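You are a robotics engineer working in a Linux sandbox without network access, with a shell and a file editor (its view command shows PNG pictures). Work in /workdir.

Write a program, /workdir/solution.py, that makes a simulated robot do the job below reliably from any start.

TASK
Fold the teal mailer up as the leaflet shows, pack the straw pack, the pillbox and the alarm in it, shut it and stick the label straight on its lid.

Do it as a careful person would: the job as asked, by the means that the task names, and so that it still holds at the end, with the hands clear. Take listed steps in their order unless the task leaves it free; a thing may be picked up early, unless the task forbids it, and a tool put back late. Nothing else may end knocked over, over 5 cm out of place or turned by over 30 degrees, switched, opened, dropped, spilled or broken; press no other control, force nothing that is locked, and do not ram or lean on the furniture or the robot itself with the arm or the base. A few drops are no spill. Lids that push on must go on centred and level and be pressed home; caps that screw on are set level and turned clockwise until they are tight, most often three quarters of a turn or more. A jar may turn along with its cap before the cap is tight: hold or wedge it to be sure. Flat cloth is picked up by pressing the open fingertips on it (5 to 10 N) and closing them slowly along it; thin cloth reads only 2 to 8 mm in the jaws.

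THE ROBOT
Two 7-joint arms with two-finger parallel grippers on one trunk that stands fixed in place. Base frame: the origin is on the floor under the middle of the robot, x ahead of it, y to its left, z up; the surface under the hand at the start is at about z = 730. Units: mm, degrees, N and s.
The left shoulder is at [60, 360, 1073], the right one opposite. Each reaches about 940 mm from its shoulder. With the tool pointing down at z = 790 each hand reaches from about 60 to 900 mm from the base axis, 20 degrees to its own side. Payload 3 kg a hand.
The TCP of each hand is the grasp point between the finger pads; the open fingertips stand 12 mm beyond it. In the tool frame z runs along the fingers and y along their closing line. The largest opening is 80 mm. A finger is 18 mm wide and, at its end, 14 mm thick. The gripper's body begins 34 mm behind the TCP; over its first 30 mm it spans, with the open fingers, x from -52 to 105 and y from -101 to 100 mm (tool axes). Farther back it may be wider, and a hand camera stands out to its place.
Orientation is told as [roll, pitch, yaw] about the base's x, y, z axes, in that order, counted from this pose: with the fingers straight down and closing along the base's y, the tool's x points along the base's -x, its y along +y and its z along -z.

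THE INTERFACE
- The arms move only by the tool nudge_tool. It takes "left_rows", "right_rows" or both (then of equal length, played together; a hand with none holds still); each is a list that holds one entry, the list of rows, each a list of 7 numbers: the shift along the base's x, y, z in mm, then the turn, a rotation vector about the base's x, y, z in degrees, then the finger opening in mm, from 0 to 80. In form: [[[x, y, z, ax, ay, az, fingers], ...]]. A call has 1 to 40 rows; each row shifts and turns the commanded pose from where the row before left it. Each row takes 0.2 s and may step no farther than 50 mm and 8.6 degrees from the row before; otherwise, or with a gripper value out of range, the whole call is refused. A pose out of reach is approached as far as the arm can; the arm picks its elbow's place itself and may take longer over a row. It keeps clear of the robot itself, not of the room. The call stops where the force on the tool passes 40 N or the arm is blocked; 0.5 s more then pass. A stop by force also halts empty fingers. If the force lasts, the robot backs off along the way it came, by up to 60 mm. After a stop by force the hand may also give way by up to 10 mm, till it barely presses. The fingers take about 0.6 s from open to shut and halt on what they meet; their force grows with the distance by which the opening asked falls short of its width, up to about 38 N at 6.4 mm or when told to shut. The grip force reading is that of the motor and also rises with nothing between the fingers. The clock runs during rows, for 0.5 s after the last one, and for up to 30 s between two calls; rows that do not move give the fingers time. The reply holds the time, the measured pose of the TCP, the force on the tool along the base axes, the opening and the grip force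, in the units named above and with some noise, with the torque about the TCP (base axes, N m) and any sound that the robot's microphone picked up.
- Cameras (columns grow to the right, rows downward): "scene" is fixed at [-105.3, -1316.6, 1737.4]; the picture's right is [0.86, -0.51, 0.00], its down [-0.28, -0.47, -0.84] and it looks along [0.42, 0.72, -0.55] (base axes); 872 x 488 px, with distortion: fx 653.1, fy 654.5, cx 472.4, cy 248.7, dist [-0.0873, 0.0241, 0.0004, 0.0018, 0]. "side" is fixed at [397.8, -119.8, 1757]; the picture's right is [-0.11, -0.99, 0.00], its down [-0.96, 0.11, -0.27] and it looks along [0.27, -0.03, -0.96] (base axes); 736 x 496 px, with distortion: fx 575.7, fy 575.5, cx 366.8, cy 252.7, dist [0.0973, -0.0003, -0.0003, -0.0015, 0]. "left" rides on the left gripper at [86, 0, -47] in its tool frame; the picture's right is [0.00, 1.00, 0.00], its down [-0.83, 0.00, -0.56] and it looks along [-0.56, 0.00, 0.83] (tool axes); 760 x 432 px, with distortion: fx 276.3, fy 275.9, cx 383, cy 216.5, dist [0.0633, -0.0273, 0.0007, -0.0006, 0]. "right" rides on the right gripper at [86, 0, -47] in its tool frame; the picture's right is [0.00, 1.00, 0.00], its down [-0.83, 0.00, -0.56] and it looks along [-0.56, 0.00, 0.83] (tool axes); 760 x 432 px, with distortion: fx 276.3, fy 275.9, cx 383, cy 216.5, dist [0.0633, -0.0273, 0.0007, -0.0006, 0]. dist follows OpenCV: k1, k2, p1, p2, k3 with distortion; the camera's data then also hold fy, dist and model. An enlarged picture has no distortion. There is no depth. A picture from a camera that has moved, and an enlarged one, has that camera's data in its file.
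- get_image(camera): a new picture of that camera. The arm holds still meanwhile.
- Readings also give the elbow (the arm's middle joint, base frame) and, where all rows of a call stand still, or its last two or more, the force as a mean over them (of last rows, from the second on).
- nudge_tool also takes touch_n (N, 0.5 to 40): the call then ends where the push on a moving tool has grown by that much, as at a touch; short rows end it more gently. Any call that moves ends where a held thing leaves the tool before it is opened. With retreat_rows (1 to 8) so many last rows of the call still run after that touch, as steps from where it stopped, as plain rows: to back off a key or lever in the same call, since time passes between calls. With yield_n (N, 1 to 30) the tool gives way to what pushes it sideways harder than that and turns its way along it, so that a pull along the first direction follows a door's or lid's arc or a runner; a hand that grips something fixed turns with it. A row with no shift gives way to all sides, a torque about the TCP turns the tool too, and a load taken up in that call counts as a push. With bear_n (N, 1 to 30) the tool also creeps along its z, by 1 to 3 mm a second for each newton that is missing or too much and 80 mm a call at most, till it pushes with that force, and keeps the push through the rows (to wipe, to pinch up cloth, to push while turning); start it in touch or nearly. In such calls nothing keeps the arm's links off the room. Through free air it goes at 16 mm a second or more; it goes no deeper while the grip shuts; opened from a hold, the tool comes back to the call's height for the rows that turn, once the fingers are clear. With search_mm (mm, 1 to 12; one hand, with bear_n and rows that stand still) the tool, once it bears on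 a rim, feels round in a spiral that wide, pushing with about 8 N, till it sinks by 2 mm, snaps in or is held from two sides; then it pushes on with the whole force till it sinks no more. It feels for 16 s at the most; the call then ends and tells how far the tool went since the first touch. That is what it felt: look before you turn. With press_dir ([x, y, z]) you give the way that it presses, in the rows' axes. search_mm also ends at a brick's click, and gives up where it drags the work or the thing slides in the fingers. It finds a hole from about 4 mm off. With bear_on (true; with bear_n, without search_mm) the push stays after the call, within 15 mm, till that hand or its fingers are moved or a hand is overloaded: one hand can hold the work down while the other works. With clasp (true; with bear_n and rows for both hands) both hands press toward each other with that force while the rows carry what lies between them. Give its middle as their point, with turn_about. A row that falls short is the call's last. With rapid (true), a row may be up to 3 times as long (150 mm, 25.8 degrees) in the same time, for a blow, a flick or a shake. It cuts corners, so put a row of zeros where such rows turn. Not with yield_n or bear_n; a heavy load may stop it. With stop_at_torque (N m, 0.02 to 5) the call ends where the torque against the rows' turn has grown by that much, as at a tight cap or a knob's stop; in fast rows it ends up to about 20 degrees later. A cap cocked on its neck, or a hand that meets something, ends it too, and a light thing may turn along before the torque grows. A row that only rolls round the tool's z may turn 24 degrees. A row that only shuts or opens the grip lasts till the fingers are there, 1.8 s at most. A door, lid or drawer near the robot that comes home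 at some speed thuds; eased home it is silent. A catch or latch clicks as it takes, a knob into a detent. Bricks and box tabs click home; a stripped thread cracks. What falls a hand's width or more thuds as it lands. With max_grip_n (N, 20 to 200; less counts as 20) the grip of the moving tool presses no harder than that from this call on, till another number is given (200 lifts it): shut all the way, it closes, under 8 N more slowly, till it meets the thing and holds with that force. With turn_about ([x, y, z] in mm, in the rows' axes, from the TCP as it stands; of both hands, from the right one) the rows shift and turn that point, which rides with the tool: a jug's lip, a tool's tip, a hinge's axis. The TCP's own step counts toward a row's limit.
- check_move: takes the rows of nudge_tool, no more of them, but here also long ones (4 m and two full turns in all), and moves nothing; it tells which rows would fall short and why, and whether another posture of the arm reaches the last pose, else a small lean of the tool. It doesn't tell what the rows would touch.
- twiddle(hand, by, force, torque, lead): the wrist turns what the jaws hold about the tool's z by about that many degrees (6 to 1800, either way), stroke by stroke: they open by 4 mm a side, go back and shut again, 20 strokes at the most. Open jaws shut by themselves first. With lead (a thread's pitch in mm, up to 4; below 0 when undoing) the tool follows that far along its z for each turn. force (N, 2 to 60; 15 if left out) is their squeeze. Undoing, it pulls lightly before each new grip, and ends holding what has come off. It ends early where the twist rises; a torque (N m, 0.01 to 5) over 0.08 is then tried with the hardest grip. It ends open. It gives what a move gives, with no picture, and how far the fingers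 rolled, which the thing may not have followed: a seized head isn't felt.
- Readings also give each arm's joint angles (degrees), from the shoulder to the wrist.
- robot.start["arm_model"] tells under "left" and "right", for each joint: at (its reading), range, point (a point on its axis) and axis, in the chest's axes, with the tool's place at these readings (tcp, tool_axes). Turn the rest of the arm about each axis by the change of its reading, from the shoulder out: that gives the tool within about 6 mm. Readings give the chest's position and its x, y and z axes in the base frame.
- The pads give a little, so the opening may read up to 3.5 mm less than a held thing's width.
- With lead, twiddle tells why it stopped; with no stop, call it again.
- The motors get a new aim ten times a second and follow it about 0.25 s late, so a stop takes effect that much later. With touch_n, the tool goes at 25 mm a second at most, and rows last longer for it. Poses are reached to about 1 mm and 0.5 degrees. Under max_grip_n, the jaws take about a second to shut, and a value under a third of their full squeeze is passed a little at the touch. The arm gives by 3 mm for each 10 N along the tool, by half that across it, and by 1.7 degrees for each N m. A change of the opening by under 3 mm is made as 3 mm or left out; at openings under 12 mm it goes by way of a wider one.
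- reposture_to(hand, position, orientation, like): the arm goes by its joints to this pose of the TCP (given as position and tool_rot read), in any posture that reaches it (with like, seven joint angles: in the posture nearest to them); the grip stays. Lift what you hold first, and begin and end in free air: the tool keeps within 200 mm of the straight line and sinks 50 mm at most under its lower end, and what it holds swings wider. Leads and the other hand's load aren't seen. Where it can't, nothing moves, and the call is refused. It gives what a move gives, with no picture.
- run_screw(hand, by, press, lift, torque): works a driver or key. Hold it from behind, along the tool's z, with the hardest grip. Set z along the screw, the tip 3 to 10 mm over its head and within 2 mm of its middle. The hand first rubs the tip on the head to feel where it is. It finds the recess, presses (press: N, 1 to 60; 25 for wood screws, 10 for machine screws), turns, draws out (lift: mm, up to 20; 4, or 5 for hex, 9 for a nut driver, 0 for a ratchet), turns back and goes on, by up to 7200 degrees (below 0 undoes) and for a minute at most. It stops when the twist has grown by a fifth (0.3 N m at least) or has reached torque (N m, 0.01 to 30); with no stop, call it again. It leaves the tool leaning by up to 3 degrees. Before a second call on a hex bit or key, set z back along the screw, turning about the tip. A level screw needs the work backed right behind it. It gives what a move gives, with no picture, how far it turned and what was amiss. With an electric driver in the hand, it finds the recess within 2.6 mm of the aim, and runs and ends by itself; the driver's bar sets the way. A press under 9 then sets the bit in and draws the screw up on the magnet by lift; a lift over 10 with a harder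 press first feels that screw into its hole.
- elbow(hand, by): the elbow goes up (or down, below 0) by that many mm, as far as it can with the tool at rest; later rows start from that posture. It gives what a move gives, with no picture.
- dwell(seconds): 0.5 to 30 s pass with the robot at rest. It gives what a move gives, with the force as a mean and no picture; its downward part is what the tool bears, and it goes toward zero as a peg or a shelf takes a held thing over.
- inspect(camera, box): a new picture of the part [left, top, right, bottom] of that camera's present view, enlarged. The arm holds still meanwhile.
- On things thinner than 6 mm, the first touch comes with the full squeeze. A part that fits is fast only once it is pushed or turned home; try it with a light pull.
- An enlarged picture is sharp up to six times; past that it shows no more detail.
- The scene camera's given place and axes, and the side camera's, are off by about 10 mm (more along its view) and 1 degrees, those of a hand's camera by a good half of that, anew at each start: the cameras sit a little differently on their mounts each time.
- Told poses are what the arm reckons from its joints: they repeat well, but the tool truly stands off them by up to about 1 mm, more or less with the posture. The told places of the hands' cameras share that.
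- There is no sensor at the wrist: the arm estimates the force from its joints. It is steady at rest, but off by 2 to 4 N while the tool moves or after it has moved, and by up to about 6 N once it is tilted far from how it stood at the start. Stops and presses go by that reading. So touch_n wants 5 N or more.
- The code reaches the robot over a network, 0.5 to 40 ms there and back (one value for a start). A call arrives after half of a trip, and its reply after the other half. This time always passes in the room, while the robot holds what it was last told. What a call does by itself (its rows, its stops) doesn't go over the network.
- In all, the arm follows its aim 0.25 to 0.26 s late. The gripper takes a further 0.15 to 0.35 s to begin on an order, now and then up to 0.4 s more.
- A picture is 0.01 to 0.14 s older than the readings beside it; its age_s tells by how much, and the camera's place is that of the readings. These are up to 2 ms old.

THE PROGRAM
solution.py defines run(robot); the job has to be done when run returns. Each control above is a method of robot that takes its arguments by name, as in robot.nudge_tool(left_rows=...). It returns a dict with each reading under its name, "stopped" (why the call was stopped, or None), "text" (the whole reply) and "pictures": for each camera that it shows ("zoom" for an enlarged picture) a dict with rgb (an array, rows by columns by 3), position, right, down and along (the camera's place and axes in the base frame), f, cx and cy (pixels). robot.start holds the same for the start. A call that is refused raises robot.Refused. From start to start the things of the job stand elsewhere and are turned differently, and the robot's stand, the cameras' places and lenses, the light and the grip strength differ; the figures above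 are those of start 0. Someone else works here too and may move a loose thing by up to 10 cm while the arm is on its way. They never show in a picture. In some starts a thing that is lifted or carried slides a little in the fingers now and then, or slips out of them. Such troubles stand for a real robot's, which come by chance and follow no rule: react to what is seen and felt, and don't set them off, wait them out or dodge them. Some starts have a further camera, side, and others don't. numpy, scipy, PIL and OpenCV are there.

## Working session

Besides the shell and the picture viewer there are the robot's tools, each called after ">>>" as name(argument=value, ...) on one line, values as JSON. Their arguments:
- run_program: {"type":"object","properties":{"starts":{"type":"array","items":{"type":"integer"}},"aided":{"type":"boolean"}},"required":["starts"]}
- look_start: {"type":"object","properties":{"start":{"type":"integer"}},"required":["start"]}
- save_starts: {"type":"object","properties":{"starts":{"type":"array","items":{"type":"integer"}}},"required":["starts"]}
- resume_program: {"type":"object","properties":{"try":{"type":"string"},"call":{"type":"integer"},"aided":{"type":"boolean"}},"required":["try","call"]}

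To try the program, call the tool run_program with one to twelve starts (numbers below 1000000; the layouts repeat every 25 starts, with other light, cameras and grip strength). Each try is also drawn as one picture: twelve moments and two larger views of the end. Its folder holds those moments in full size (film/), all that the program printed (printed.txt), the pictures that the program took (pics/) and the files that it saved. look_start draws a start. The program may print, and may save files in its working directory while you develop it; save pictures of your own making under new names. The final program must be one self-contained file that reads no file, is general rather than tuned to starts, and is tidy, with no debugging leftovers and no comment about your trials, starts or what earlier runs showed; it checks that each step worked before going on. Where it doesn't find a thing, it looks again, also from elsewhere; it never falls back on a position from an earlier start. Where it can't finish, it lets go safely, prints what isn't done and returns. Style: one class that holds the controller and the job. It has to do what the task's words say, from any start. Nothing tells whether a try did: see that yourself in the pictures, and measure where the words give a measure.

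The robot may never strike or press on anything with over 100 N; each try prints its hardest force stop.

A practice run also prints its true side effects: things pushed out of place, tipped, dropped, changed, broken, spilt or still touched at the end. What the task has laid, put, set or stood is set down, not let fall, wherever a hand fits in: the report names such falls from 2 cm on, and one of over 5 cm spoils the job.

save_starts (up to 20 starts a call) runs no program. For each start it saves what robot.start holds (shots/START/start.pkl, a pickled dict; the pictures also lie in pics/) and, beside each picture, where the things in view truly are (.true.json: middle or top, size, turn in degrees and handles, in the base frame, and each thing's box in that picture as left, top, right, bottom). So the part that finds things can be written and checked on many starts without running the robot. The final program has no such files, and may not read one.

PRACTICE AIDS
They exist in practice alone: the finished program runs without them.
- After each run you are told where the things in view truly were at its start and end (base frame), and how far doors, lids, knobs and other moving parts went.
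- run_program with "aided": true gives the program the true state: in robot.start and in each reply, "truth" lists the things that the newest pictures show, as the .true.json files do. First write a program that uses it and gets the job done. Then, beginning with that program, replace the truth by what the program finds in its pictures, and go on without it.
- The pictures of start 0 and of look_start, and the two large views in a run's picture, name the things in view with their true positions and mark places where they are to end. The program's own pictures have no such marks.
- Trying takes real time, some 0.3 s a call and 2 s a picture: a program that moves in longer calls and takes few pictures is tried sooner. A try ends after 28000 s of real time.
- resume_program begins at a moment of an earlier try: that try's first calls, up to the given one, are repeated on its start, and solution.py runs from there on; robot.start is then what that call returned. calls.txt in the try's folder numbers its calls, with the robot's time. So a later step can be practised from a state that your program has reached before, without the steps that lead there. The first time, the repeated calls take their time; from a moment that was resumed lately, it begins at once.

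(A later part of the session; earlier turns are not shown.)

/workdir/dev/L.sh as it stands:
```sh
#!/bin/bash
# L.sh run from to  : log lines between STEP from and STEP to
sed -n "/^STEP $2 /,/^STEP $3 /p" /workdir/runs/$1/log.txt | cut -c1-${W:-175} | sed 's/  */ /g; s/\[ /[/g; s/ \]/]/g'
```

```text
truly, at the start (base frame, mm): teal mailer middle [434.0, -172.0, 731.0], turned -78.0 degrees; straw pack middle [606.0, 267.0, 738.0], turned 71.0 degrees; teal mailer inside top [438.0, -171.0, 733.0], turned -78.0 degrees; pillbox middle [662.0, 127.0, 738.0], turned 164.0 degrees; alarm middle [513.0, 139.0, 737.0], turned 169.0 degrees; label middle [605.0, -410.0, 805.0], turned -98.0 degrees; teal mailer right back ear middle [537.0, -265.0, 731.0], turned to 0.0 degrees (shut 90.0, open 0.0); teal mailer right outer wall middle [460.0, -294.0, 731.0], turned to -0.0 degrees (shut 90.0, open 0.0); teal mailer right wall top middle [467.0, -328.0, 731.0], turned to -0.0 degrees (shut 90.0, open 0.0); teal mailer back wall middle [515.0, -154.0, 731.0], turned to -0.0 degrees (shut 90.0, open 0.0); teal mailer right lid wing middle [616.0, -240.0, 731.0], turned to 0.0 degrees (shut 90.0, open 0.0); teal mailer right inner wall middle [474.0, -361.0, 731.0], turned to -0.0 degrees (shut 90.0, open 0.0); teal mailer left lid wing middle [573.0, -35.0, 731.0], turned to 0.0 degrees (shut 90.0, open 0.0); teal mailer right front ear middle [377.0, -299.0, 731.0], turned to -0.0 degrees (shut 90.0, open 0.0); teal mailer lid middle [595.0, -138.0, 731.0], turned to -0.0 degrees (shut 90.0, open 0.0); teal mailer front wall middle [353.0, -189.0, 731.0], turned to 0.0 degrees (shut 90.0, open 0.0)
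truly, at the end (base frame, mm): teal mailer middle [477.0, -4.0, 731.0], turned -91.0 degrees; straw pack middle [482.0, -4.0, 741.0], turned 88.0 degrees; teal mailer inside top [481.0, -4.0, 733.0], turned -91.0 degrees; pillbox middle [480.0, -4.0, 757.0], turned 88.0 degrees; alarm middle [479.0, 0.0, 772.0], turned 89.0 degrees; label middle [551.0, -406.0, 730.0], turned -106.0 degrees; teal mailer left wall top middle [480.0, 86.0, 794.0], turned to 90.7 degrees (shut 90.0, open 0.0); teal mailer right wall top middle [475.0, -94.0, 794.0], turned to 94.0 degrees (shut 90.0, open 0.0); teal mailer left lid wing middle [481.0, 77.0, 769.0], turned to 92.1 degrees (shut 90.0, open 0.0); teal mailer right lid wing middle [477.0, -86.0, 769.0], turned to 90.9 degrees (shut 90.0, open 0.0); teal mailer left outer wall middle [480.0, 89.0, 763.0], turned to 89.6 degrees (shut 90.0, open 0.0); teal mailer right outer wall middle [475.0, -98.0, 763.0], turned to 89.6 degrees (shut 90.0, open 0.0); teal mailer left inner wall middle [480.0, 82.0, 764.0], turned to 88.7 degrees (shut 90.0, open 0.0); teal mailer right inner wall middle [475.0, -91.0, 763.0], turned to 85.4 degrees (shut 90.0, open 0.0); teal mailer left front ear middle [451.0, 87.0, 762.0], turned to 89.4 degrees (shut 90.0, open 0.0); teal mailer right back ear middle [504.0, -95.0, 761.0], turned to 89.5 degrees (shut 90.0, open 0.0)
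truly, parts that move: teal mailer right back ear turns from 90 (shut) to 0 (open) degrees: 0 at the start, -9.1 to 150.3 on the way, 89.5 at the end; teal mailer right outer wall turns from 90 (shut) to 0 (open) degrees: -0 at the start, -0.1 to 90.4 on the way, 89.6 at the end; teal mailer right wall top turns from 90 (shut) to 0 (open) degrees: -0 at the start, -0 to 94 on the way, 94 at the end; teal mailer back wall turns from 90 (shut) to 0 (open) degrees: -0 at the start, -0 to 145.7 on the way, 91 at the end; teal mailer right lid wing turns from 90 (shut) to 0 (open) degrees: 0 at the start, -1.4 to 156.3 on the way, 90.9 at the end; teal mailer right inner wall turns from 90 (shut) to 0 (open) degrees: -0 at the start, -0 to 118.6 on the way, 85.4 at the end; teal mailer left lid wing turns from 90 (shut) to 0 (open) degrees: 0 at the start, -1.3 to 159.2 on the way, 92.1 at the end; teal mailer right front ear turns from 90 (shut) to 0 (open) degrees: -0 at the start, -23.2 to 152.8 on the way, 89.4 at the end
Interrupted: the label is not in sight
Interrupted: the label is not in sight
Interrupted: stopped in row 12 (left hand): the force on the tool passed its limit at 51 N (the readings are from after the stop) (hand on the other arm); the commanded pose is now the measured one
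Interrupted: stopped in row 12 (left hand): the force on the tool passed its limit at 42 N (the readings are from after the stop) (hand on the other arm); the commanded pose is now the measured one
Gave up (no success in 4 tries). Not done: stick the label on; smooth the label down.

start 305: the program ran to its end; ended at 1203 s after 550 calls; force stops 0; side effects: none; picture: runs/092_start305/film.png
truly, at the start (base frame, mm): teal mailer middle [583.0, 80.0, 731.0], turned -106.0 degrees; straw pack middle [879.0, 338.0, 738.0], turned -15.0 degrees; teal mailer inside top [587.0, 79.0, 733.0], turned -106.0 degrees; pillbox middle [749.0, 490.0, 738.0], turned -140.0 degrees; alarm middle [636.0, 408.0, 737.0], turned 0.0 degrees; label middle [660.0, -339.0, 805.0], turned -106.0 degrees; teal mailer right front ear middle [474.0, -7.0, 731.0], turned to -0.0 degrees (shut 90.0, open 0.0); teal mailer right wall top middle [540.0, -74.0, 731.0], turned to -0.0 degrees (shut 90.0, open 0.0); teal mailer right inner wall middle [531.0, -107.0, 731.0], turned to -0.0 degrees (shut 90.0, open 0.0); teal mailer right outer wall middle [549.0, -41.0, 731.0], turned to -0.0 degrees (shut 90.0, open 0.0); teal mailer right back ear middle [631.0, -50.0, 731.0], turned to 0.0 degrees (shut 90.0, open 0.0); teal mailer front wall middle [503.0, 102.0, 731.0], turned to 0.0 degrees (shut 90.0, open 0.0); teal mailer left front ear middle [534.0, 210.0, 731.0], turned to -0.0 degrees (shut 90.0, open 0.0); teal mailer back wall middle [663.0, 58.0, 731.0], turned to -0.0 degrees (shut 90.0, open 0.0); teal mailer left inner wall middle [635.0, 267.0, 731.0], turned to -0.0 degrees (shut 90.0, open 0.0); teal mailer right lid wing middle [713.0,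 -65.0, 731.0], turned to 0.0 degrees (shut 90.0, open 0.0)
truly, at the end (base frame, mm): teal mailer middle [477.0, -2.0, 731.0], turned -90.0 degrees; straw pack middle [481.0, -1.0, 741.0], turned 90.0 degrees; teal mailer inside top [481.0, -2.0, 733.0], turned -90.0 degrees; pillbox middle [481.0, -2.0, 757.0], turned -91.0 degrees; alarm middle [480.0, 2.0, 772.0], turned 88.0 degrees; label middle [478.0, -24.0, 794.0], turned -90.0 degrees; teal mailer left wall top middle [477.0, 88.0, 794.0], turned to 91.1 degrees (shut 90.0, open 0.0); teal mailer right wall top middle [477.0, -92.0, 794.0], turned to 93.8 degrees (shut 90.0, open 0.0); teal mailer left lid wing middle [479.0, 78.0, 769.0], turned to 94.4 degrees (shut 90.0, open 0.0); teal mailer left outer wall middle [477.0, 91.0, 763.0], turned to 89.6 degrees (shut 90.0, open 0.0); teal mailer right lid wing middle [478.0, -83.0, 769.0], turned to 93.3 degrees (shut 90.0, open 0.0); teal mailer right outer wall middle [477.0, -96.0, 763.0], turned to 89.6 degrees (shut 90.0, open 0.0); teal mailer left inner wall middle [477.0, 84.0, 764.0], turned to 88.3 degrees (shut 90.0, open 0.0); teal mailer right inner wall middle [477.0, -89.0, 763.0], turned to 85.5 degrees (shut 90.0, open 0.0); teal mailer left front ear middle [448.0, 88.0, 762.0], turned to 89.4 degrees (shut 90.0, open 0.0); teal mailer left back ear middle [506.0, 88.0, 761.0], turned to 89.5 degrees (shut 90.0, open 0.0)
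truly, parts that move: teal mailer right front ear turns from 90 (shut) to 0 (open) degrees: -0 at the start, -20.9 to 155.4 on the way, 89.5 at the end; teal mailer right wall top turns from 90 (shut) to 0 (open) degrees: -0 at the start, -0 to 94.1 on the way, 93.8 at the end; teal mailer right inner wall turns from 90 (shut) to 0 (open) degrees: -0 at the start, -0 to 113.8 on the way, 85.5 at the end; teal mailer right outer wall turns from 90 (shut) to 0 (open) degrees: -0 at the start, -0.1 to 90.5 on the way, 89.6 at the end; teal mailer right back ear turns from 90 (shut) to 0 (open) degrees: 0 at the start, -10.2 to 150.8 on the way, 89.5 at the end; teal mailer front wall turns from 90 (shut) to 0 (open) degrees: 0 at the start, -0.1 to 143.9 on the way, 89.3 at the end; teal mailer left front ear turns from 90 (shut) to 0 (open) degrees: -0 at the start, -20.9 to 155.1 on the way, 89.4 at the end; teal mailer back wall turns from 90 (shut) to 0 (open) degrees: -0 at the start, -0 to 146.3 on the way, 91.1 at the end
The mailer is folded, packed, shut and labelled.

start 307: the program ran to its end; ended at 1202 s after 563 calls; force stops 0; side effects: none; picture: runs/092_start307/film.png
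truly, at the start (base frame, mm): teal mailer middle [451.0, -75.0, 731.0], turned -94.0 degrees; straw pack middle [593.0, 173.0, 738.0], turned -101.0 degrees; teal mailer inside top [455.0, -75.0, 733.0], turned -94.0 degrees; pillbox middle [715.0, 296.0, 738.0], turned 106.0 degrees; alarm middle [525.0, 284.0, 737.0], turned -1.0 degrees; label middle [631.0, -442.0, 805.0], turned -120.0 degrees; teal mailer right lid wing middle [608.0, -192.0, 731.0], turned to 0.0 degrees (shut 90.0, open 0.0); teal mailer left inner wall middle [465.0, 118.0, 731.0], turned to -0.0 degrees (shut 90.0, open 0.0); teal mailer right back ear middle [525.0, -193.0, 731.0], turned to 0.0 degrees (shut 90.0, open 0.0); teal mailer lid middle [615.0, -87.0, 731.0], turned to -0.0 degrees (shut 90.0, open 0.0); teal mailer tuck flap middle [693.0, -92.0, 731.0], turned to -0.0 degrees (shut 90.0, open 0.0); teal mailer back wall middle [534.0, -81.0, 731.0], turned to -0.0 degrees (shut 90.0, open 0.0); teal mailer left wall top middle [463.0, 84.0, 731.0], turned to -0.0 degrees (shut 90.0, open 0.0); teal mailer right outer wall middle [442.0, -200.0, 731.0], turned to -0.0 degrees (shut 90.0, open 0.0); teal mailer right wall top middle [440.0, -235.0, 731.0], turned to -0.0 degrees (shut 90.0, open 0.0); teal mailer left back ear middle [541.0, 31.0, 731.0], turned to 0.0 degrees (shut 90.0, open 0.0)
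truly, at the end (base frame, mm): teal mailer middle [484.0, -1.0, 731.0], turned -89.0 degrees; straw pack middle [489.0, 0.0, 741.0], turned -89.0 degrees; teal mailer inside top [488.0, -1.0, 733.0], turned -89.0 degrees; pillbox middle [487.0, 0.0, 757.0], turned 91.0 degrees; alarm middle [487.0, 0.0, 772.0], turned -87.0 degrees; label middle [486.0, -20.0, 794.0], turned -88.0 degrees; teal mailer left wall top middle [482.0, 89.0, 794.0], turned to 90.8 degrees (shut 90.0, open 0.0); teal mailer right wall top middle [485.0, -91.0, 794.0], turned to 93.5 degrees (shut 90.0, open 0.0); teal mailer left lid wing middle [484.0, 79.0, 769.0], turned to 95.2 degrees (shut 90.0, open 0.0); teal mailer left outer wall middle [482.0, 92.0, 763.0], turned to 89.6 degrees (shut 90.0, open 0.0); teal mailer right lid wing middle [486.0, -82.0, 769.0], turned to 92.2 degrees (shut 90.0, open 0.0); teal mailer right outer wall middle [485.0, -95.0, 763.0], turned to 89.6 degrees (shut 90.0, open 0.0); teal mailer left inner wall middle [482.0, 85.0, 764.0], turned to 88.6 degrees (shut 90.0, open 0.0); teal mailer right inner wall middle [485.0, -87.0, 763.0], turned to 85.8 degrees (shut 90.0, open 0.0); teal mailer left front ear middle [453.0, 89.0, 762.0], turned to 89.5 degrees (shut 90.0, open 0.0); teal mailer left back ear middle [511.0, 89.0, 761.0], turned to 89.5 degrees (shut 90.0, open 0.0)
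truly, parts that move: teal mailer right lid wing turns from 90 (shut) to 0 (open) degrees: 0 at the start, -0.7 to 155.7 on the way, 92.2 at the end; teal mailer left inner wall turns from 90 (shut) to 0 (open) degrees: -0 at the start, -0 to 107 on the way, 88.6 at the end; teal mailer right back ear turns from 90 (shut) to 0 (open) degrees: 0 at the start, -10.7 to 150.3 on the way, 89.5 at the end; teal mailer lid turns from 90 (shut) to 0 (open) degrees: -0 at the start, -100.4 to 91.5 on the way, 91.5 at the end; teal mailer tuck flap turns from 90 (shut) to 0 (open) degrees: -0 at the start, -0.1 to 117.8 on the way, 88.1 at the end; teal mailer back wall turns from 90 (shut) to 0 (open) degrees: -0 at the start, -0 to 146.6 on the way, 91.1 at the end; teal mailer left wall top turns from 90 (shut) to 0 (open) degrees: -0 at the start, -0 to 93.2 on the way, 90.8 at the end; teal mailer right outer wall turns from 90 (shut) to 0 (open) degrees: -0 at the start, -0.1 to 90.5 on the way, 89.6 at the end
The mailer is folded, packed, shut and labelled.

start 312: the program ran to its end; ended at 1294 s after 603 calls; force stops 0; side effects: none; picture: runs/092_start312/film.png
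truly, at the start (base frame, mm): teal mailer middle [661.0, -107.0, 731.0], turned 47.0 degrees; straw pack middle [502.0, 226.0, 738.0], turned 155.0 degrees; teal mailer inside top [658.0, -104.0, 733.0], turned 47.0 degrees; pillbox middle [757.0, 207.0, 738.0], turned 23.0 degrees; alarm middle [618.0, 281.0, 737.0], turned 10.0 degrees; label middle [573.0, -445.0, 805.0], turned -95.0 degrees; teal mailer left front ear middle [644.0, -245.0, 731.0], turned to -0.0 degrees (shut 90.0, open 0.0); teal mailer left wall top middle [552.0, -224.0, 731.0], turned to -0.0 degrees (shut 90.0, open 0.0); teal mailer left outer wall middle [575.0, -198.0, 731.0], turned to -0.0 degrees (shut 90.0, open 0.0); teal mailer left inner wall middle [529.0, -248.0, 731.0], turned to -0.0 degrees (shut 90.0, open 0.0); label feeder middle [616.0, -449.0, 767.0], turned -95.0 degrees; teal mailer front wall middle [721.0, -163.0, 731.0], turned to 0.0 degrees (shut 90.0, open 0.0); teal mailer left back ear middle [524.0, -133.0, 731.0], turned to 0.0 degrees (shut 90.0, open 0.0); teal mailer right lid wing middle [612.0, 82.0, 731.0], turned to 0.0 degrees (shut 90.0, open 0.0); teal mailer back wall middle [600.0, -50.0, 731.0], turned to -0.0 degrees (shut 90.0, open 0.0); teal mailer right back ear middle [678.0, 31.0, 731.0], turned to 0.0 degrees (shut 90.0, open 0.0)
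truly, at the end (base frame, mm): teal mailer middle [478.0, -2.0, 731.0], turned -89.0 degrees; straw pack middle [483.0, -2.0, 741.0], turned 90.0 degrees; teal mailer inside top [482.0, -2.0, 733.0], turned -89.0 degrees; pillbox middle [482.0, -1.0, 757.0], turned 91.0 degrees; alarm middle [481.0, -1.0, 772.0], turned 93.0 degrees; label middle [478.0, -19.0, 794.0], turned -89.0 degrees; teal mailer right wall top middle [480.0, -92.0, 794.0], turned to 93.7 degrees (shut 90.0, open 0.0); teal mailer left wall top middle [476.0, 89.0, 794.0], turned to 91.5 degrees (shut 90.0, open 0.0); teal mailer right lid wing middle [481.0, -81.0, 769.0], turned to 95.8 degrees (shut 90.0, open 0.0); teal mailer right outer wall middle [480.0, -95.0, 763.0], turned to 89.6 degrees (shut 90.0, open 0.0); teal mailer left lid wing middle [477.0, 79.0, 769.0], turned to 93.0 degrees (shut 90.0, open 0.0); teal mailer right inner wall middle [479.0, -88.0, 763.0], turned to 85.6 degrees (shut 90.0, open 0.0); teal mailer left outer wall middle [475.0, 92.0, 763.0], turned to 89.6 degrees (shut 90.0, open 0.0); teal mailer right front ear middle [450.0, -92.0, 762.0], turned to 89.5 degrees (shut 90.0, open 0.0); teal mailer left inner wall middle [476.0, 85.0, 764.0], turned to 87.8 degrees (shut 90.0, open 0.0); teal mailer right back ear middle [508.0, -91.0, 761.0], turned to 89.5 degrees (shut 90.0, open 0.0)
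truly, parts that move: teal mailer left front ear turns from 90 (shut) to 0 (open) degrees: -0 at the start, -25.7 to 154.4 on the way, 89.4 at the end; teal mailer left wall top turns from 90 (shut) to 0 (open) degrees: -0 at the start, -0 to 97.7 on the way, 91.5 at the end; teal mailer left outer wall turns from 90 (shut) to 0 (open) degrees: -0 at the start, -0.5 to 90.4 on the way, 89.6 at the end; teal mailer left inner wall turns from 90 (shut) to 0 (open) degrees: -0 at the start, -0 to 109 on the way, 87.8 at the end; teal mailer front wall turns from 90 (shut) to 0 (open) degrees: 0 at the start, 0 to 145.7 on the way, 89.3 at the end; teal mailer left back ear turns from 90 (shut) to 0 (open) degrees: 0 at the start, -19.9 to 147.6 on the way, 89.5 at the end; teal mailer right lid wing turns from 90 (shut) to 0 (open) degrees: 0 at the start, -1.4 to 161 on the way, 95.8 at the end; teal mailer back wall turns from 90 (shut) to 0 (open) degrees: -0 at the start, -0.1 to 145 on the way, 91.1 at the end
The mailer is folded, packed, shut and labelled.

start 315: the program ran to its end; ended at 1201 s after 554 calls; force stops 0; side effects: none; picture: runs/092_start315/film.png
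truly, at the start (base frame, mm): teal mailer middle [604.0, -161.0, 731.0], turned -55.0 degrees; straw pack middle [567.0, 152.0, 738.0], turned -108.0 degrees; teal mailer inside top [607.0, -159.0, 733.0], turned -55.0 degrees; pillbox middle [705.0, 313.0, 738.0], turned 95.0 degrees; alarm middle [606.0, 299.0, 737.0], turned 109.0 degrees; label middle [676.0, -501.0, 805.0], turned -65.0 degrees; teal mailer front wall middle [536.0, -208.0, 731.0], turned to 0.0 degrees (shut 90.0, open 0.0); teal mailer right front ear middle [602.0, -300.0, 731.0], turned to -0.0 degrees (shut 90.0, open 0.0); teal mailer left front ear middle [473.0, -116.0, 731.0], turned to -0.0 degrees (shut 90.0, open 0.0); teal mailer right outer wall middle [676.0, -263.0, 731.0], turned to -0.0 degrees (shut 90.0, open 0.0); teal mailer back wall middle [672.0, -113.0, 731.0], turned to -0.0 degrees (shut 90.0, open 0.0); teal mailer left outer wall middle [532.0, -59.0, 731.0], turned to -0.0 degrees (shut 90.0, open 0.0); teal mailer right wall top middle [696.0, -292.0, 731.0], turned to -0.0 degrees (shut 90.0, open 0.0); teal mailer right back ear middle [735.0, -206.0, 731.0], turned to 0.0 degrees (shut 90.0, open 0.0); teal mailer left wall top middle [512.0, -30.0, 731.0], turned to -0.0 degrees (shut 90.0, open 0.0); teal mailer right inner wall middle [715.0, -320.0, 731.0], turned to -0.0 degrees (shut 90.0, open 0.0)
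truly, at the end (base frame, mm): teal mailer middle [479.0, -2.0, 731.0], turned -89.0 degrees; straw pack middle [485.0, -1.0, 741.0], turned -89.0 degrees; teal mailer inside top [483.0, -2.0, 733.0], turned -89.0 degrees; pillbox middle [485.0, -2.0, 757.0], turned 92.0 degrees; alarm middle [483.0, -1.0, 772.0], turned 91.0 degrees; label middle [481.0, -22.0, 794.0], turned -88.0 degrees; teal mailer left wall top middle [477.0, 88.0, 794.0], turned to 92.1 degrees (shut 90.0, open 0.0); teal mailer right wall top middle [482.0, -92.0, 794.0], turned to 93.8 degrees (shut 90.0, open 0.0); teal mailer right lid wing middle [483.0, -83.0, 769.0], turned to 91.7 degrees (shut 90.0, open 0.0); teal mailer left lid wing middle [479.0, 78.0, 769.0], turned to 94.3 degrees (shut 90.0, open 0.0); teal mailer right outer wall middle [482.0, -96.0, 763.0], turned to 89.6 degrees (shut 90.0, open 0.0); teal mailer left outer wall middle [477.0, 92.0, 763.0], turned to 89.6 degrees (shut 90.0, open 0.0); teal mailer left inner wall middle [477.0, 84.0, 764.0], turned to 87.2 degrees (shut 90.0, open 0.0); teal mailer right inner wall middle [482.0, -88.0, 763.0], turned to 85.5 degrees (shut 90.0, open 0.0); teal mailer right front ear middle [452.0, -93.0, 762.0], turned to 89.5 degrees (shut 90.0, open 0.0); teal mailer left back ear middle [506.0, 89.0, 761.0], turned to 89.5 degrees (shut 90.0, open 0.0)
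truly, parts that move: teal mailer front wall turns from 90 (shut) to 0 (open) degrees: 0 at the start, 0 to 145.3 on the way, 89.3 at the end; teal mailer right front ear turns from 90 (shut) to 0 (open) degrees: -0 at the start, -24.4 to 155.9 on the way, 89.5 at the end; teal mailer left front ear turns from 90 (shut) to 0 (open) degrees: -0 at the start, -24.4 to 153.3 on the way, 89.4 at the end; teal mailer right outer wall turns from 90 (shut) to 0 (open) degrees: -0 at the start, -0.1 to 90.5 on the way, 89.6 at the end; teal mailer back wall turns from 90 (shut) to 0 (open) degrees: -0 at the start, -0 to 146.7 on the way, 91.1 at the end; teal mailer left outer wall turns from 90 (shut) to 0 (open) degrees: -0 at the start, -0.1 to 90.4 on the way, 89.6 at the end; teal mailer right wall top turns from 90 (shut) to 0 (open) degrees: -0 at the start, -0 to 94 on the way, 93.8 at the end; teal mailer right back ear turns from 90 (shut) to 0 (open) degrees: 0 at the start, -11 to 150.7 on the way, 89.5 at the end
The mailer is folded, packed, shut and labelled.

start 318: the program ran to its end; ended at 1323 s after 616 calls; force stops 0; side effects: none; picture: runs/092_start318/film.png
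truly, at the start (base frame, mm): teal mailer middle [597.0, -168.0, 731.0], turned -60.0 degrees; straw pack middle [801.0, 202.0, 738.0], turned -72.0 degrees; teal mailer inside top [601.0, -166.0, 733.0], turned -60.0 degrees; pillbox middle [700.0, 149.0, 738.0], turned 67.0 degrees; alarm middle [449.0, 157.0, 737.0], turned 142.0 degrees; label middle [767.0, -469.0, 805.0], turned -101.0 degrees; teal mailer right front ear middle [583.0, -306.0, 731.0], turned to -0.0 degrees (shut 90.0, open 0.0); teal mailer front wall middle [526.0, -209.0, 731.0], turned to 0.0 degrees (shut 90.0, open 0.0); teal mailer right outer wall middle [659.0, -276.0, 731.0], turned to -0.0 degrees (shut 90.0, open 0.0); teal mailer right wall top middle [677.0, -307.0, 731.0], turned to -0.0 degrees (shut 90.0, open 0.0); teal mailer right inner wall middle [694.0, -336.0, 731.0], turned to -0.0 degrees (shut 90.0, open 0.0); teal mailer right back ear middle [724.0, -225.0, 731.0], turned to 0.0 degrees (shut 90.0, open 0.0); teal mailer left front ear middle [471.0, -111.0, 731.0], turned to -0.0 degrees (shut 90.0, open 0.0); teal mailer back wall middle [669.0, -126.0, 731.0], turned to -0.0 degrees (shut 90.0, open 0.0); teal mailer left outer wall middle [535.0, -59.0, 731.0], turned to -0.0 degrees (shut 90.0, open 0.0); label feeder middle [809.0, -477.0, 767.0], turned -101.0 degrees
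truly, at the end (base frame, mm): teal mailer middle [477.0, -2.0, 731.0], turned -90.0 degrees; straw pack middle [482.0, -3.0, 741.0], turned 89.0 degrees; teal mailer inside top [481.0, -2.0, 733.0], turned -90.0 degrees; pillbox middle [480.0, -3.0, 757.0], turned 90.0 degrees; alarm middle [480.0, 2.0, 772.0], turned 88.0 degrees; label middle [479.0, -25.0, 794.0], turned -89.0 degrees; teal mailer right wall top middle [478.0, -92.0, 794.0], turned to 93.6 degrees (shut 90.0, open 0.0); teal mailer left wall top middle [477.0, 88.0, 794.0], turned to 91.1 degrees (shut 90.0, open 0.0); teal mailer right lid wing middle [479.0, -83.0, 769.0], turned to 92.1 degrees (shut 90.0, open 0.0); teal mailer left lid wing middle [479.0, 78.0, 769.0], turned to 94.4 degrees (shut 90.0, open 0.0); teal mailer right outer wall middle [478.0, -96.0, 763.0], turned to 89.6 degrees (shut 90.0, open 0.0); teal mailer left outer wall middle [477.0, 91.0, 763.0], turned to 89.6 degrees (shut 90.0, open 0.0); teal mailer right inner wall middle [478.0, -89.0, 763.0], turned to 85.8 degrees (shut 90.0, open 0.0); teal mailer left inner wall middle [477.0, 84.0, 764.0], turned to 88.2 degrees (shut 90.0, open 0.0); teal mailer right front ear middle [449.0, -92.0, 762.0], turned to 89.4 degrees (shut 90.0, open 0.0); teal mailer left front ear middle [448.0, 88.0, 762.0], turned to 89.4 degrees (shut 90.0, open 0.0)
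truly, parts that move: teal mailer right front ear turns from 90 (shut) to 0 (open) degrees: -0 at the start, -17.6 to 154.3 on the way, 89.4 at the end; teal mailer front wall turns from 90 (shut) to 0 (open) degrees: 0 at the start, -0.1 to 142.8 on the way, 89.3 at the end; teal mailer right outer wall turns from 90 (shut) to 0 (open) degrees: -0 at the start, -0.1 to 90.4 on the way, 89.6 at the end; teal mailer right wall top turns from 90 (shut) to 0 (open) degrees: -0 at the start, -0 to 94 on the way, 93.6 at the end; teal mailer right inner wall turns from 90 (shut) to 0 (open) degrees: -0 at the start, -0 to 116.1 on the way, 85.8 at the end; teal mailer right back ear turns from 90 (shut) to 0 (open) degrees: 0 at the start, -11 to 151 on the way, 89.5 at the end; teal mailer left front ear turns from 90 (shut) to 0 (open) degrees: -0 at the start, -17.6 to 156.5 on the way, 89.4 at the end; teal mailer back wall turns from 90 (shut) to 0 (open) degrees: -0 at the start, -0 to 146.8 on the way, 91.1 at the end
Interrupted: right hand out of reach, approached as far as the arm can
Interrupted: right hand out of reach, approached as far as the arm can
Interrupted: left hand out of reach, approached as far as the arm can
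The mailer is folded, packed, shut and labelled.

start 319: the program ran to its end; ended at 1221 s after 566 calls; force stops 0; side effects: none; picture: runs/092_start319/film.png
truly, at the start (base frame, mm): teal mailer middle [475.0, -145.0, 731.0], turned -88.0 degrees; straw pack middle [620.0, 138.0, 738.0], turned 83.0 degrees; teal mailer inside top [479.0, -145.0, 733.0], turned -88.0 degrees; pillbox middle [767.0, 230.0, 738.0], turned 57.0 degrees; alarm middle [470.0, 303.0, 737.0], turned 95.0 degrees; label middle [548.0, -455.0, 805.0], turned -95.0 degrees; teal mailer right outer wall middle [480.0, -270.0, 731.0], turned to -0.0 degrees (shut 90.0, open 0.0); teal mailer right wall top middle [481.0, -305.0, 731.0], turned to -0.0 degrees (shut 90.0, open 0.0); teal mailer right back ear middle [561.0, -255.0, 731.0], turned to 0.0 degrees (shut 90.0, open 0.0); teal mailer right front ear middle [398.0, -261.0, 731.0], turned to -0.0 degrees (shut 90.0, open 0.0); teal mailer right inner wall middle [483.0, -339.0, 731.0], turned to -0.0 degrees (shut 90.0, open 0.0); teal mailer left inner wall middle [467.0, 48.0, 731.0], turned to -0.0 degrees (shut 90.0, open 0.0); teal mailer back wall middle [558.0, -142.0, 731.0], turned to -0.0 degrees (shut 90.0, open 0.0); teal mailer front wall middle [392.0, -149.0, 731.0], turned to 0.0 degrees (shut 90.0, open 0.0); teal mailer left wall top middle [468.0, 14.0, 731.0], turned to -0.0 degrees (shut 90.0, open 0.0); teal mailer right lid wing middle [643.0, -244.0, 731.0], turned to 0.0 degrees (shut 90.0, open 0.0)
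truly, at the end (base frame, mm): teal mailer middle [478.0, -2.0, 731.0], turned -89.0 degrees; straw pack middle [483.0, -1.0, 741.0], turned 90.0 degrees; teal mailer inside top [482.0, -2.0, 733.0], turned -89.0 degrees; pillbox middle [480.0, -1.0, 757.0], turned 90.0 degrees; label middle [481.0, -24.0, 794.0], turned -89.0 degrees; teal mailer left wall top middle [476.0, 88.0, 795.0], turned to 90.2 degrees (shut 90.0, open 0.0); teal mailer right wall top middle [479.0, -92.0, 794.0], turned to 93.4 degrees (shut 90.0, open 0.0); teal mailer left lid wing middle [478.0, 79.0, 769.0], turned to 92.1 degrees (shut 90.0, open 0.0); teal mailer right lid wing middle [480.0, -82.0, 769.0], turned to 95.7 degrees (shut 90.0, open 0.0); teal mailer left outer wall middle [476.0, 92.0, 763.0], turned to 89.6 degrees (shut 90.0, open 0.0); teal mailer right outer wall middle [479.0, -95.0, 763.0], turned to 89.6 degrees (shut 90.0, open 0.0); teal mailer left inner wall middle [476.0, 84.0, 764.0], turned to 89.2 degrees (shut 90.0, open 0.0); teal mailer right inner wall middle [479.0, -88.0, 763.0], turned to 85.9 degrees (shut 90.0, open 0.0); teal mailer left front ear middle [447.0, 88.0, 762.0], turned to 89.5 degrees (shut 90.0, open 0.0); teal mailer left back ear middle [505.0, 89.0, 761.0], turned to 89.5 degrees (shut 90.0, open 0.0); teal mailer right back ear middle [507.0, -92.0, 761.0], turned to 89.5 degrees (shut 90.0, open 0.0)
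truly, parts that move: teal mailer right outer wall turns from 90 (shut) to 0 (open) degrees: -0 at the start, -0.1 to 90.4 on the way, 89.6 at the end; teal mailer right wall top turns from 90 (shut) to 0 (open) degrees: -0 at the start, -0 to 93.6 on the way, 93.4 at the end; teal mailer right back ear turns from 90 (shut) to 0 (open) degrees: 0 at the start, -11 to 150.7 on the way, 89.5 at the end; teal mailer right front ear turns from 90 (shut) to 0 (open) degrees: -0 at the start, -22.2 to 153.6 on the way, 89.5 at the end; teal mailer right inner wall turns from 90 (shut) to 0 (open) degrees: -0 at the start, -0 to 118.7 on the way, 85.9 at the end; teal mailer left inner wall turns from 90 (shut) to 0 (open) degrees: -0 at the start, -0 to 112.4 on the way, 89.2 at the end; teal mailer back wall turns from 90 (shut) to 0 (open) degrees: -0 at the start, -0 to 146.8 on the way, 91.1 at the end; teal mailer front wall turns from 90 (shut) to 0 (open) degrees: 0 at the start, 0 to 144.4 on the way, 89.3 at the end
The mailer is folded, packed, shut and labelled.
```

```bash
cd /workdir; python dev/tally.py 092
```

```text
092_start209 err [-0.6 -0.7  0.2] 5:bw,rfe | 7:bw,lfe
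092_start300 err [ 0.6  0.6 -0.2] 5:bw,rfe | 7:bw,lfe | 9:low,low,low I10 F16 | 10:I2 F2 FAILED
092_start301 err [-1.  -0.6 -0.1] 5:bw,rfe | 7:bw,lfe
092_start302 err [ 0.4 -0.8 -0.1] 1:I5 S4 FAILED
092_start303 err [-0.5 -0.2 -0.1] 5:bw,rfe | 7:bw,lfe
092_start304 err [-0.6  0.4  0.1] 5:bw,rfe | 7:bw,lfe | 18:l,l,l,l I4 F4 S2 FAILED
092_start305 err [-0.1  0.3  0.2] 5:bw,rfe | 7:bw,lfe
092_start307 err [-0.8 -0.6 -0.1] 5:bw,rfe | 7:bw,lfe
092_start312 err [ 1.6 -0.3  0. ] 2:push3 | 5:bw,rfe | 7:bw,lfe
092_start315 err [ 0.3 -1.1 -0.1] 5:bw,rfe | 7:bw,lfe
092_start318 err [0.3 0.  0.2] 5:bw,rfe,rfe,rfe I2 S2 GAP | 7:bw,lfe | 13:I1 S1
092_start319 err [ 0.3 -0.1  0.2] 5:bw,rfe | 7:bw,lfe
```

```bash
cd /workdir; W=170 dev/L.sh 092_start304 18 20 | head -20; W=170 dev/L.sh 092_start302 1 2 | head -50
```

```text
STEP 18 stick the label on call 487 t 1092.3
 find label 1 None err None
 find label 4 None err None
 find label 4 None err None
 INTERRUPTED the label is not in sight ['lay_label:2179', 'peel_label:2149', 'locate:1586']
 at c505 [-0.8 0.6 0.1] rlw 91 riw 85 
 look c508 t1114 [477.1 -5.1 -91.6] err [-1.1 0.4 0.1] share 0.95 fw 90/89 bw 90/91 *l 106/92 *tf 90/88 riw 90/85 rlw 97/91 llw 95/92 cpu 1
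 label None (array([398.7, 85.1, 0.]), np.float64(-14.392584364005415), 180, [730.0, 731.0])
 find label 1 None err None
 find label 4 None err None
 find label 4 None err None
 INTERRUPTED the label is not in sight ['lay_label:2179', 'peel_label:2149', 'locate:1586']
 at c526 [-1.1 0.4 0.1] rlw 91 riw 85 
 look c529 t1137 [477.1 -5.1 -91.6] err [-1.1 0.3 0.1] share 0.94 fw 90/89 bw 90/91 *l 106/92 *tf 90/88 riw 90/85 rlw 97/91 llw 95/92 cpu 1
 label None (array([398.7, 84.9, 0.]), np.float64(-14.424075031900259), 180, [730.0, 731.0])
 find label 1 None err None
 find label 4 None err None
 find label 4 [417. 703.5 60.] err [-134. 1109.5 166.]
 STOP call 548 stopped in row 12 (left hand): the force on the tool passed its limit at 51 N (the readings are from after the stop) (hand on the 
 SHORT call 548 right row 12 (row 12: joint 1 at its end (1 is at the shoulder); short by 15.0 mm and 3.0 degrees)
STEP 1 make room call 13 t 15.4
 plan edge 428.0 484.0 leaflet [942. -56. -100.] blank [551.7 -129.2 -90.4] wall [508. -120. -80.] tray [543. 0. -90.] lid [503. 60. -90.]
 look c16 t43 [551.4 -129.3 -90.4] err [0.2 -0.9 -0.1] share 1.00 cpu 1
 find straw pack 1 [552.8 354.5 20.5] err [1.8 -1.5 0.5]
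 find straw pack 1 [553. 354. 20.8] err [2. -2. 0.8]
 feel c23 l[-483 -1 9] e[0 0 1] F[-1 1 -1] g54/0 [0.4 -0.7 -0.1] 
 feel c25 l[-484 -2 20] e[0 0 0] F[-1 2 -1] g34/42 [0.4 -0.7 -0.1] 
 park straw pack [553. 354. 20.8] -> [598. 384. 90.]
 STOP call 27 stopped in row 5 (left hand): the held thing left the tool; the commanded pose is now the measured one
 feel c27 l[-513 44 23] e[0 0 0] F[-1 1 -1] g23/0 [0.4 -0.7 -0.1] 
 INTERRUPTED the item slipped out of the fingers ['park:1836', 'set_down:1818', 'check_hold:1804']
 at c28 l[-483 -3 41] e[0 -1 0] F[-1 1 -2] g0/34 [0.4 -0.7 -0.1] 
 look c31 t72 [551.3 -129.1 -90.4] err [0.4 -0.8 -0.1] share 1.00 cpu 1
 find straw pack 1 [599.2 381.5 90.] err [1.2 -0.5 0.]
 find straw pack 1 [599.5 382. 90.] err [1.5 0. 0.]
 feel c38 l[-512 46 8] e[-1 1 0] F[-2 2 -1] g54/0 [0.5 -0.6 -0.1] 
 feel c40 l[-512 46 20] e[-1 1 0] F[0 2 -3] g34/43 [0.5 -0.6 -0.1] 
 park straw pack [599.5 382. 90.] -> [598. 384. 90.]
 feel c42 l[-514 44 14] e[-1 1 -1] F[0 0 -1] g34/43 [0.5 -0.6 -0.1] 
 feel c43 l[-514 44 8] e[-1 1 0] F[0 1 -3] g34/43 [0.5 -0.6 -0.1] 
 look c48 t100 [551.4 -129.6 -90.4] err [-0.1 -0.9 -0.1] share 1.00 cpu 1
 find alarm 1 [860.8 4.2 112.] err [-0.2 -3.8 -3.]
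 find alarm 1 [862. 4. 115.] err [1. -4. 0.]
 feel c57 l[-152 302 7] e[0 0 -1] F[-2 1 -2] g57/0 [0.1 -0.8 -0.1] 
 feel c59 l[-152 302 19] e[1 0 -1] F[0 3 -3] g39/43 [0.1 -0.8 -0.1] 
 park alarm [862. 4. 115.] -> [688. 309. 270.]
 STOP call 60 stopped in row 4 (left hand): the held thing left the tool; the commanded pose is now the measured one
 INTERRUPTED the item slipped out of the fingers ['park:1836', 'set_down:1818', 'check_hold:1804']
 at c63 l[-421 133 39] e[1 0 -1] F[0 1 -2] g0/32 [-0.5 -1.4 -0.6] 
 look c67 t149 [551.3 -129.3 -90.4] err [0.2 -0.8 -0.1] share 1.00 cpu 1
 find alarm 1 [854. 38. 116.] err [2. 0. 0.]
 find alarm 1 [852. 33.5 116.2] err [0. -4.5 0.2]
 SHORT call 74 left row 3 (row 3: joint 2, 7 at its end (1 is at the shoulder); short by 5.0 mm and 0.0 degrees)
 feel c74 l[-180 288 27] e[0 0 0] F[-2 3 -2] g58/0 [-0.3 -1.3 -0.6] ROOM 0
 find alarm 1 [853. 34.5 115.] err [1. -3.5 -1.]
 SHORT call 81 left row 3 (row 3: joint 2, 7 at its end (1 is at the shoulder); short by 27.0 mm and 1.0 degrees)
 INTERRUPTED left hand out of reach, approached as far as the arm can ['park:1835', 'pick_up:1787', 'reach_for:1774', 'travel:1258', 'move:1078']
 at c81 l[-181 291 102] e[0 0 0] F[-1 1 -1] g58/0 [-0.3 -1.3 -0.6] ROOM 0
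 look c86 t193 [551.2 -129. -90.4] err [0.5 -0.7 -0.1] share 1.00 cpu 1
 find alarm 1 [852. 33.5 117.] err [0. -4.5 1.]
 SHORT call 92 left row 4 (row 4: joint 2, 7 at its end (1 is at the shoulder); short by 27.0 mm and 0.0 degrees)
 INTERRUPTED left hand out of reach, approached as far as the arm can ['park:1835', 'pick_up:1787', 'reach_for:1774', 'travel:1258', 'move:1078']
 at c92 l[-182 290 74] e[0 0 0] F[-1 3 -3] g58/0 [0.1 -1.2 -0.6] ROOM -1
 look c97 t222 [551.2 -128.9 -90.4] err [0.6 -0.7 -0.1] share 0.99 cpu 1
 find alarm 1 [852. 36. 120.] err [0. -2. 4.]
 find alarm 1 [852. 34.5 118.] err [0. -3.5 2.]
 SHORT call 106 left row 2 (row 2: joint 2, 7 at its end (1 is at the shoulder); short by 10.0 mm and 0.0 degrees)
 INTERRUPTED left hand out of reach, approached as far as the arm can ['park:1835', 'pick_up:1789', 'move:1078']
 at c106 l[-181 290 48] e[0 0 0] F[-2 2 -2] g58/0 [0.1 -1.2 -0.6] ROOM 0
 look c111 t253 [551.4 -129.1 -90.4] err [0.4 -0.9 -0.1] share 1.00 cpu 1
```

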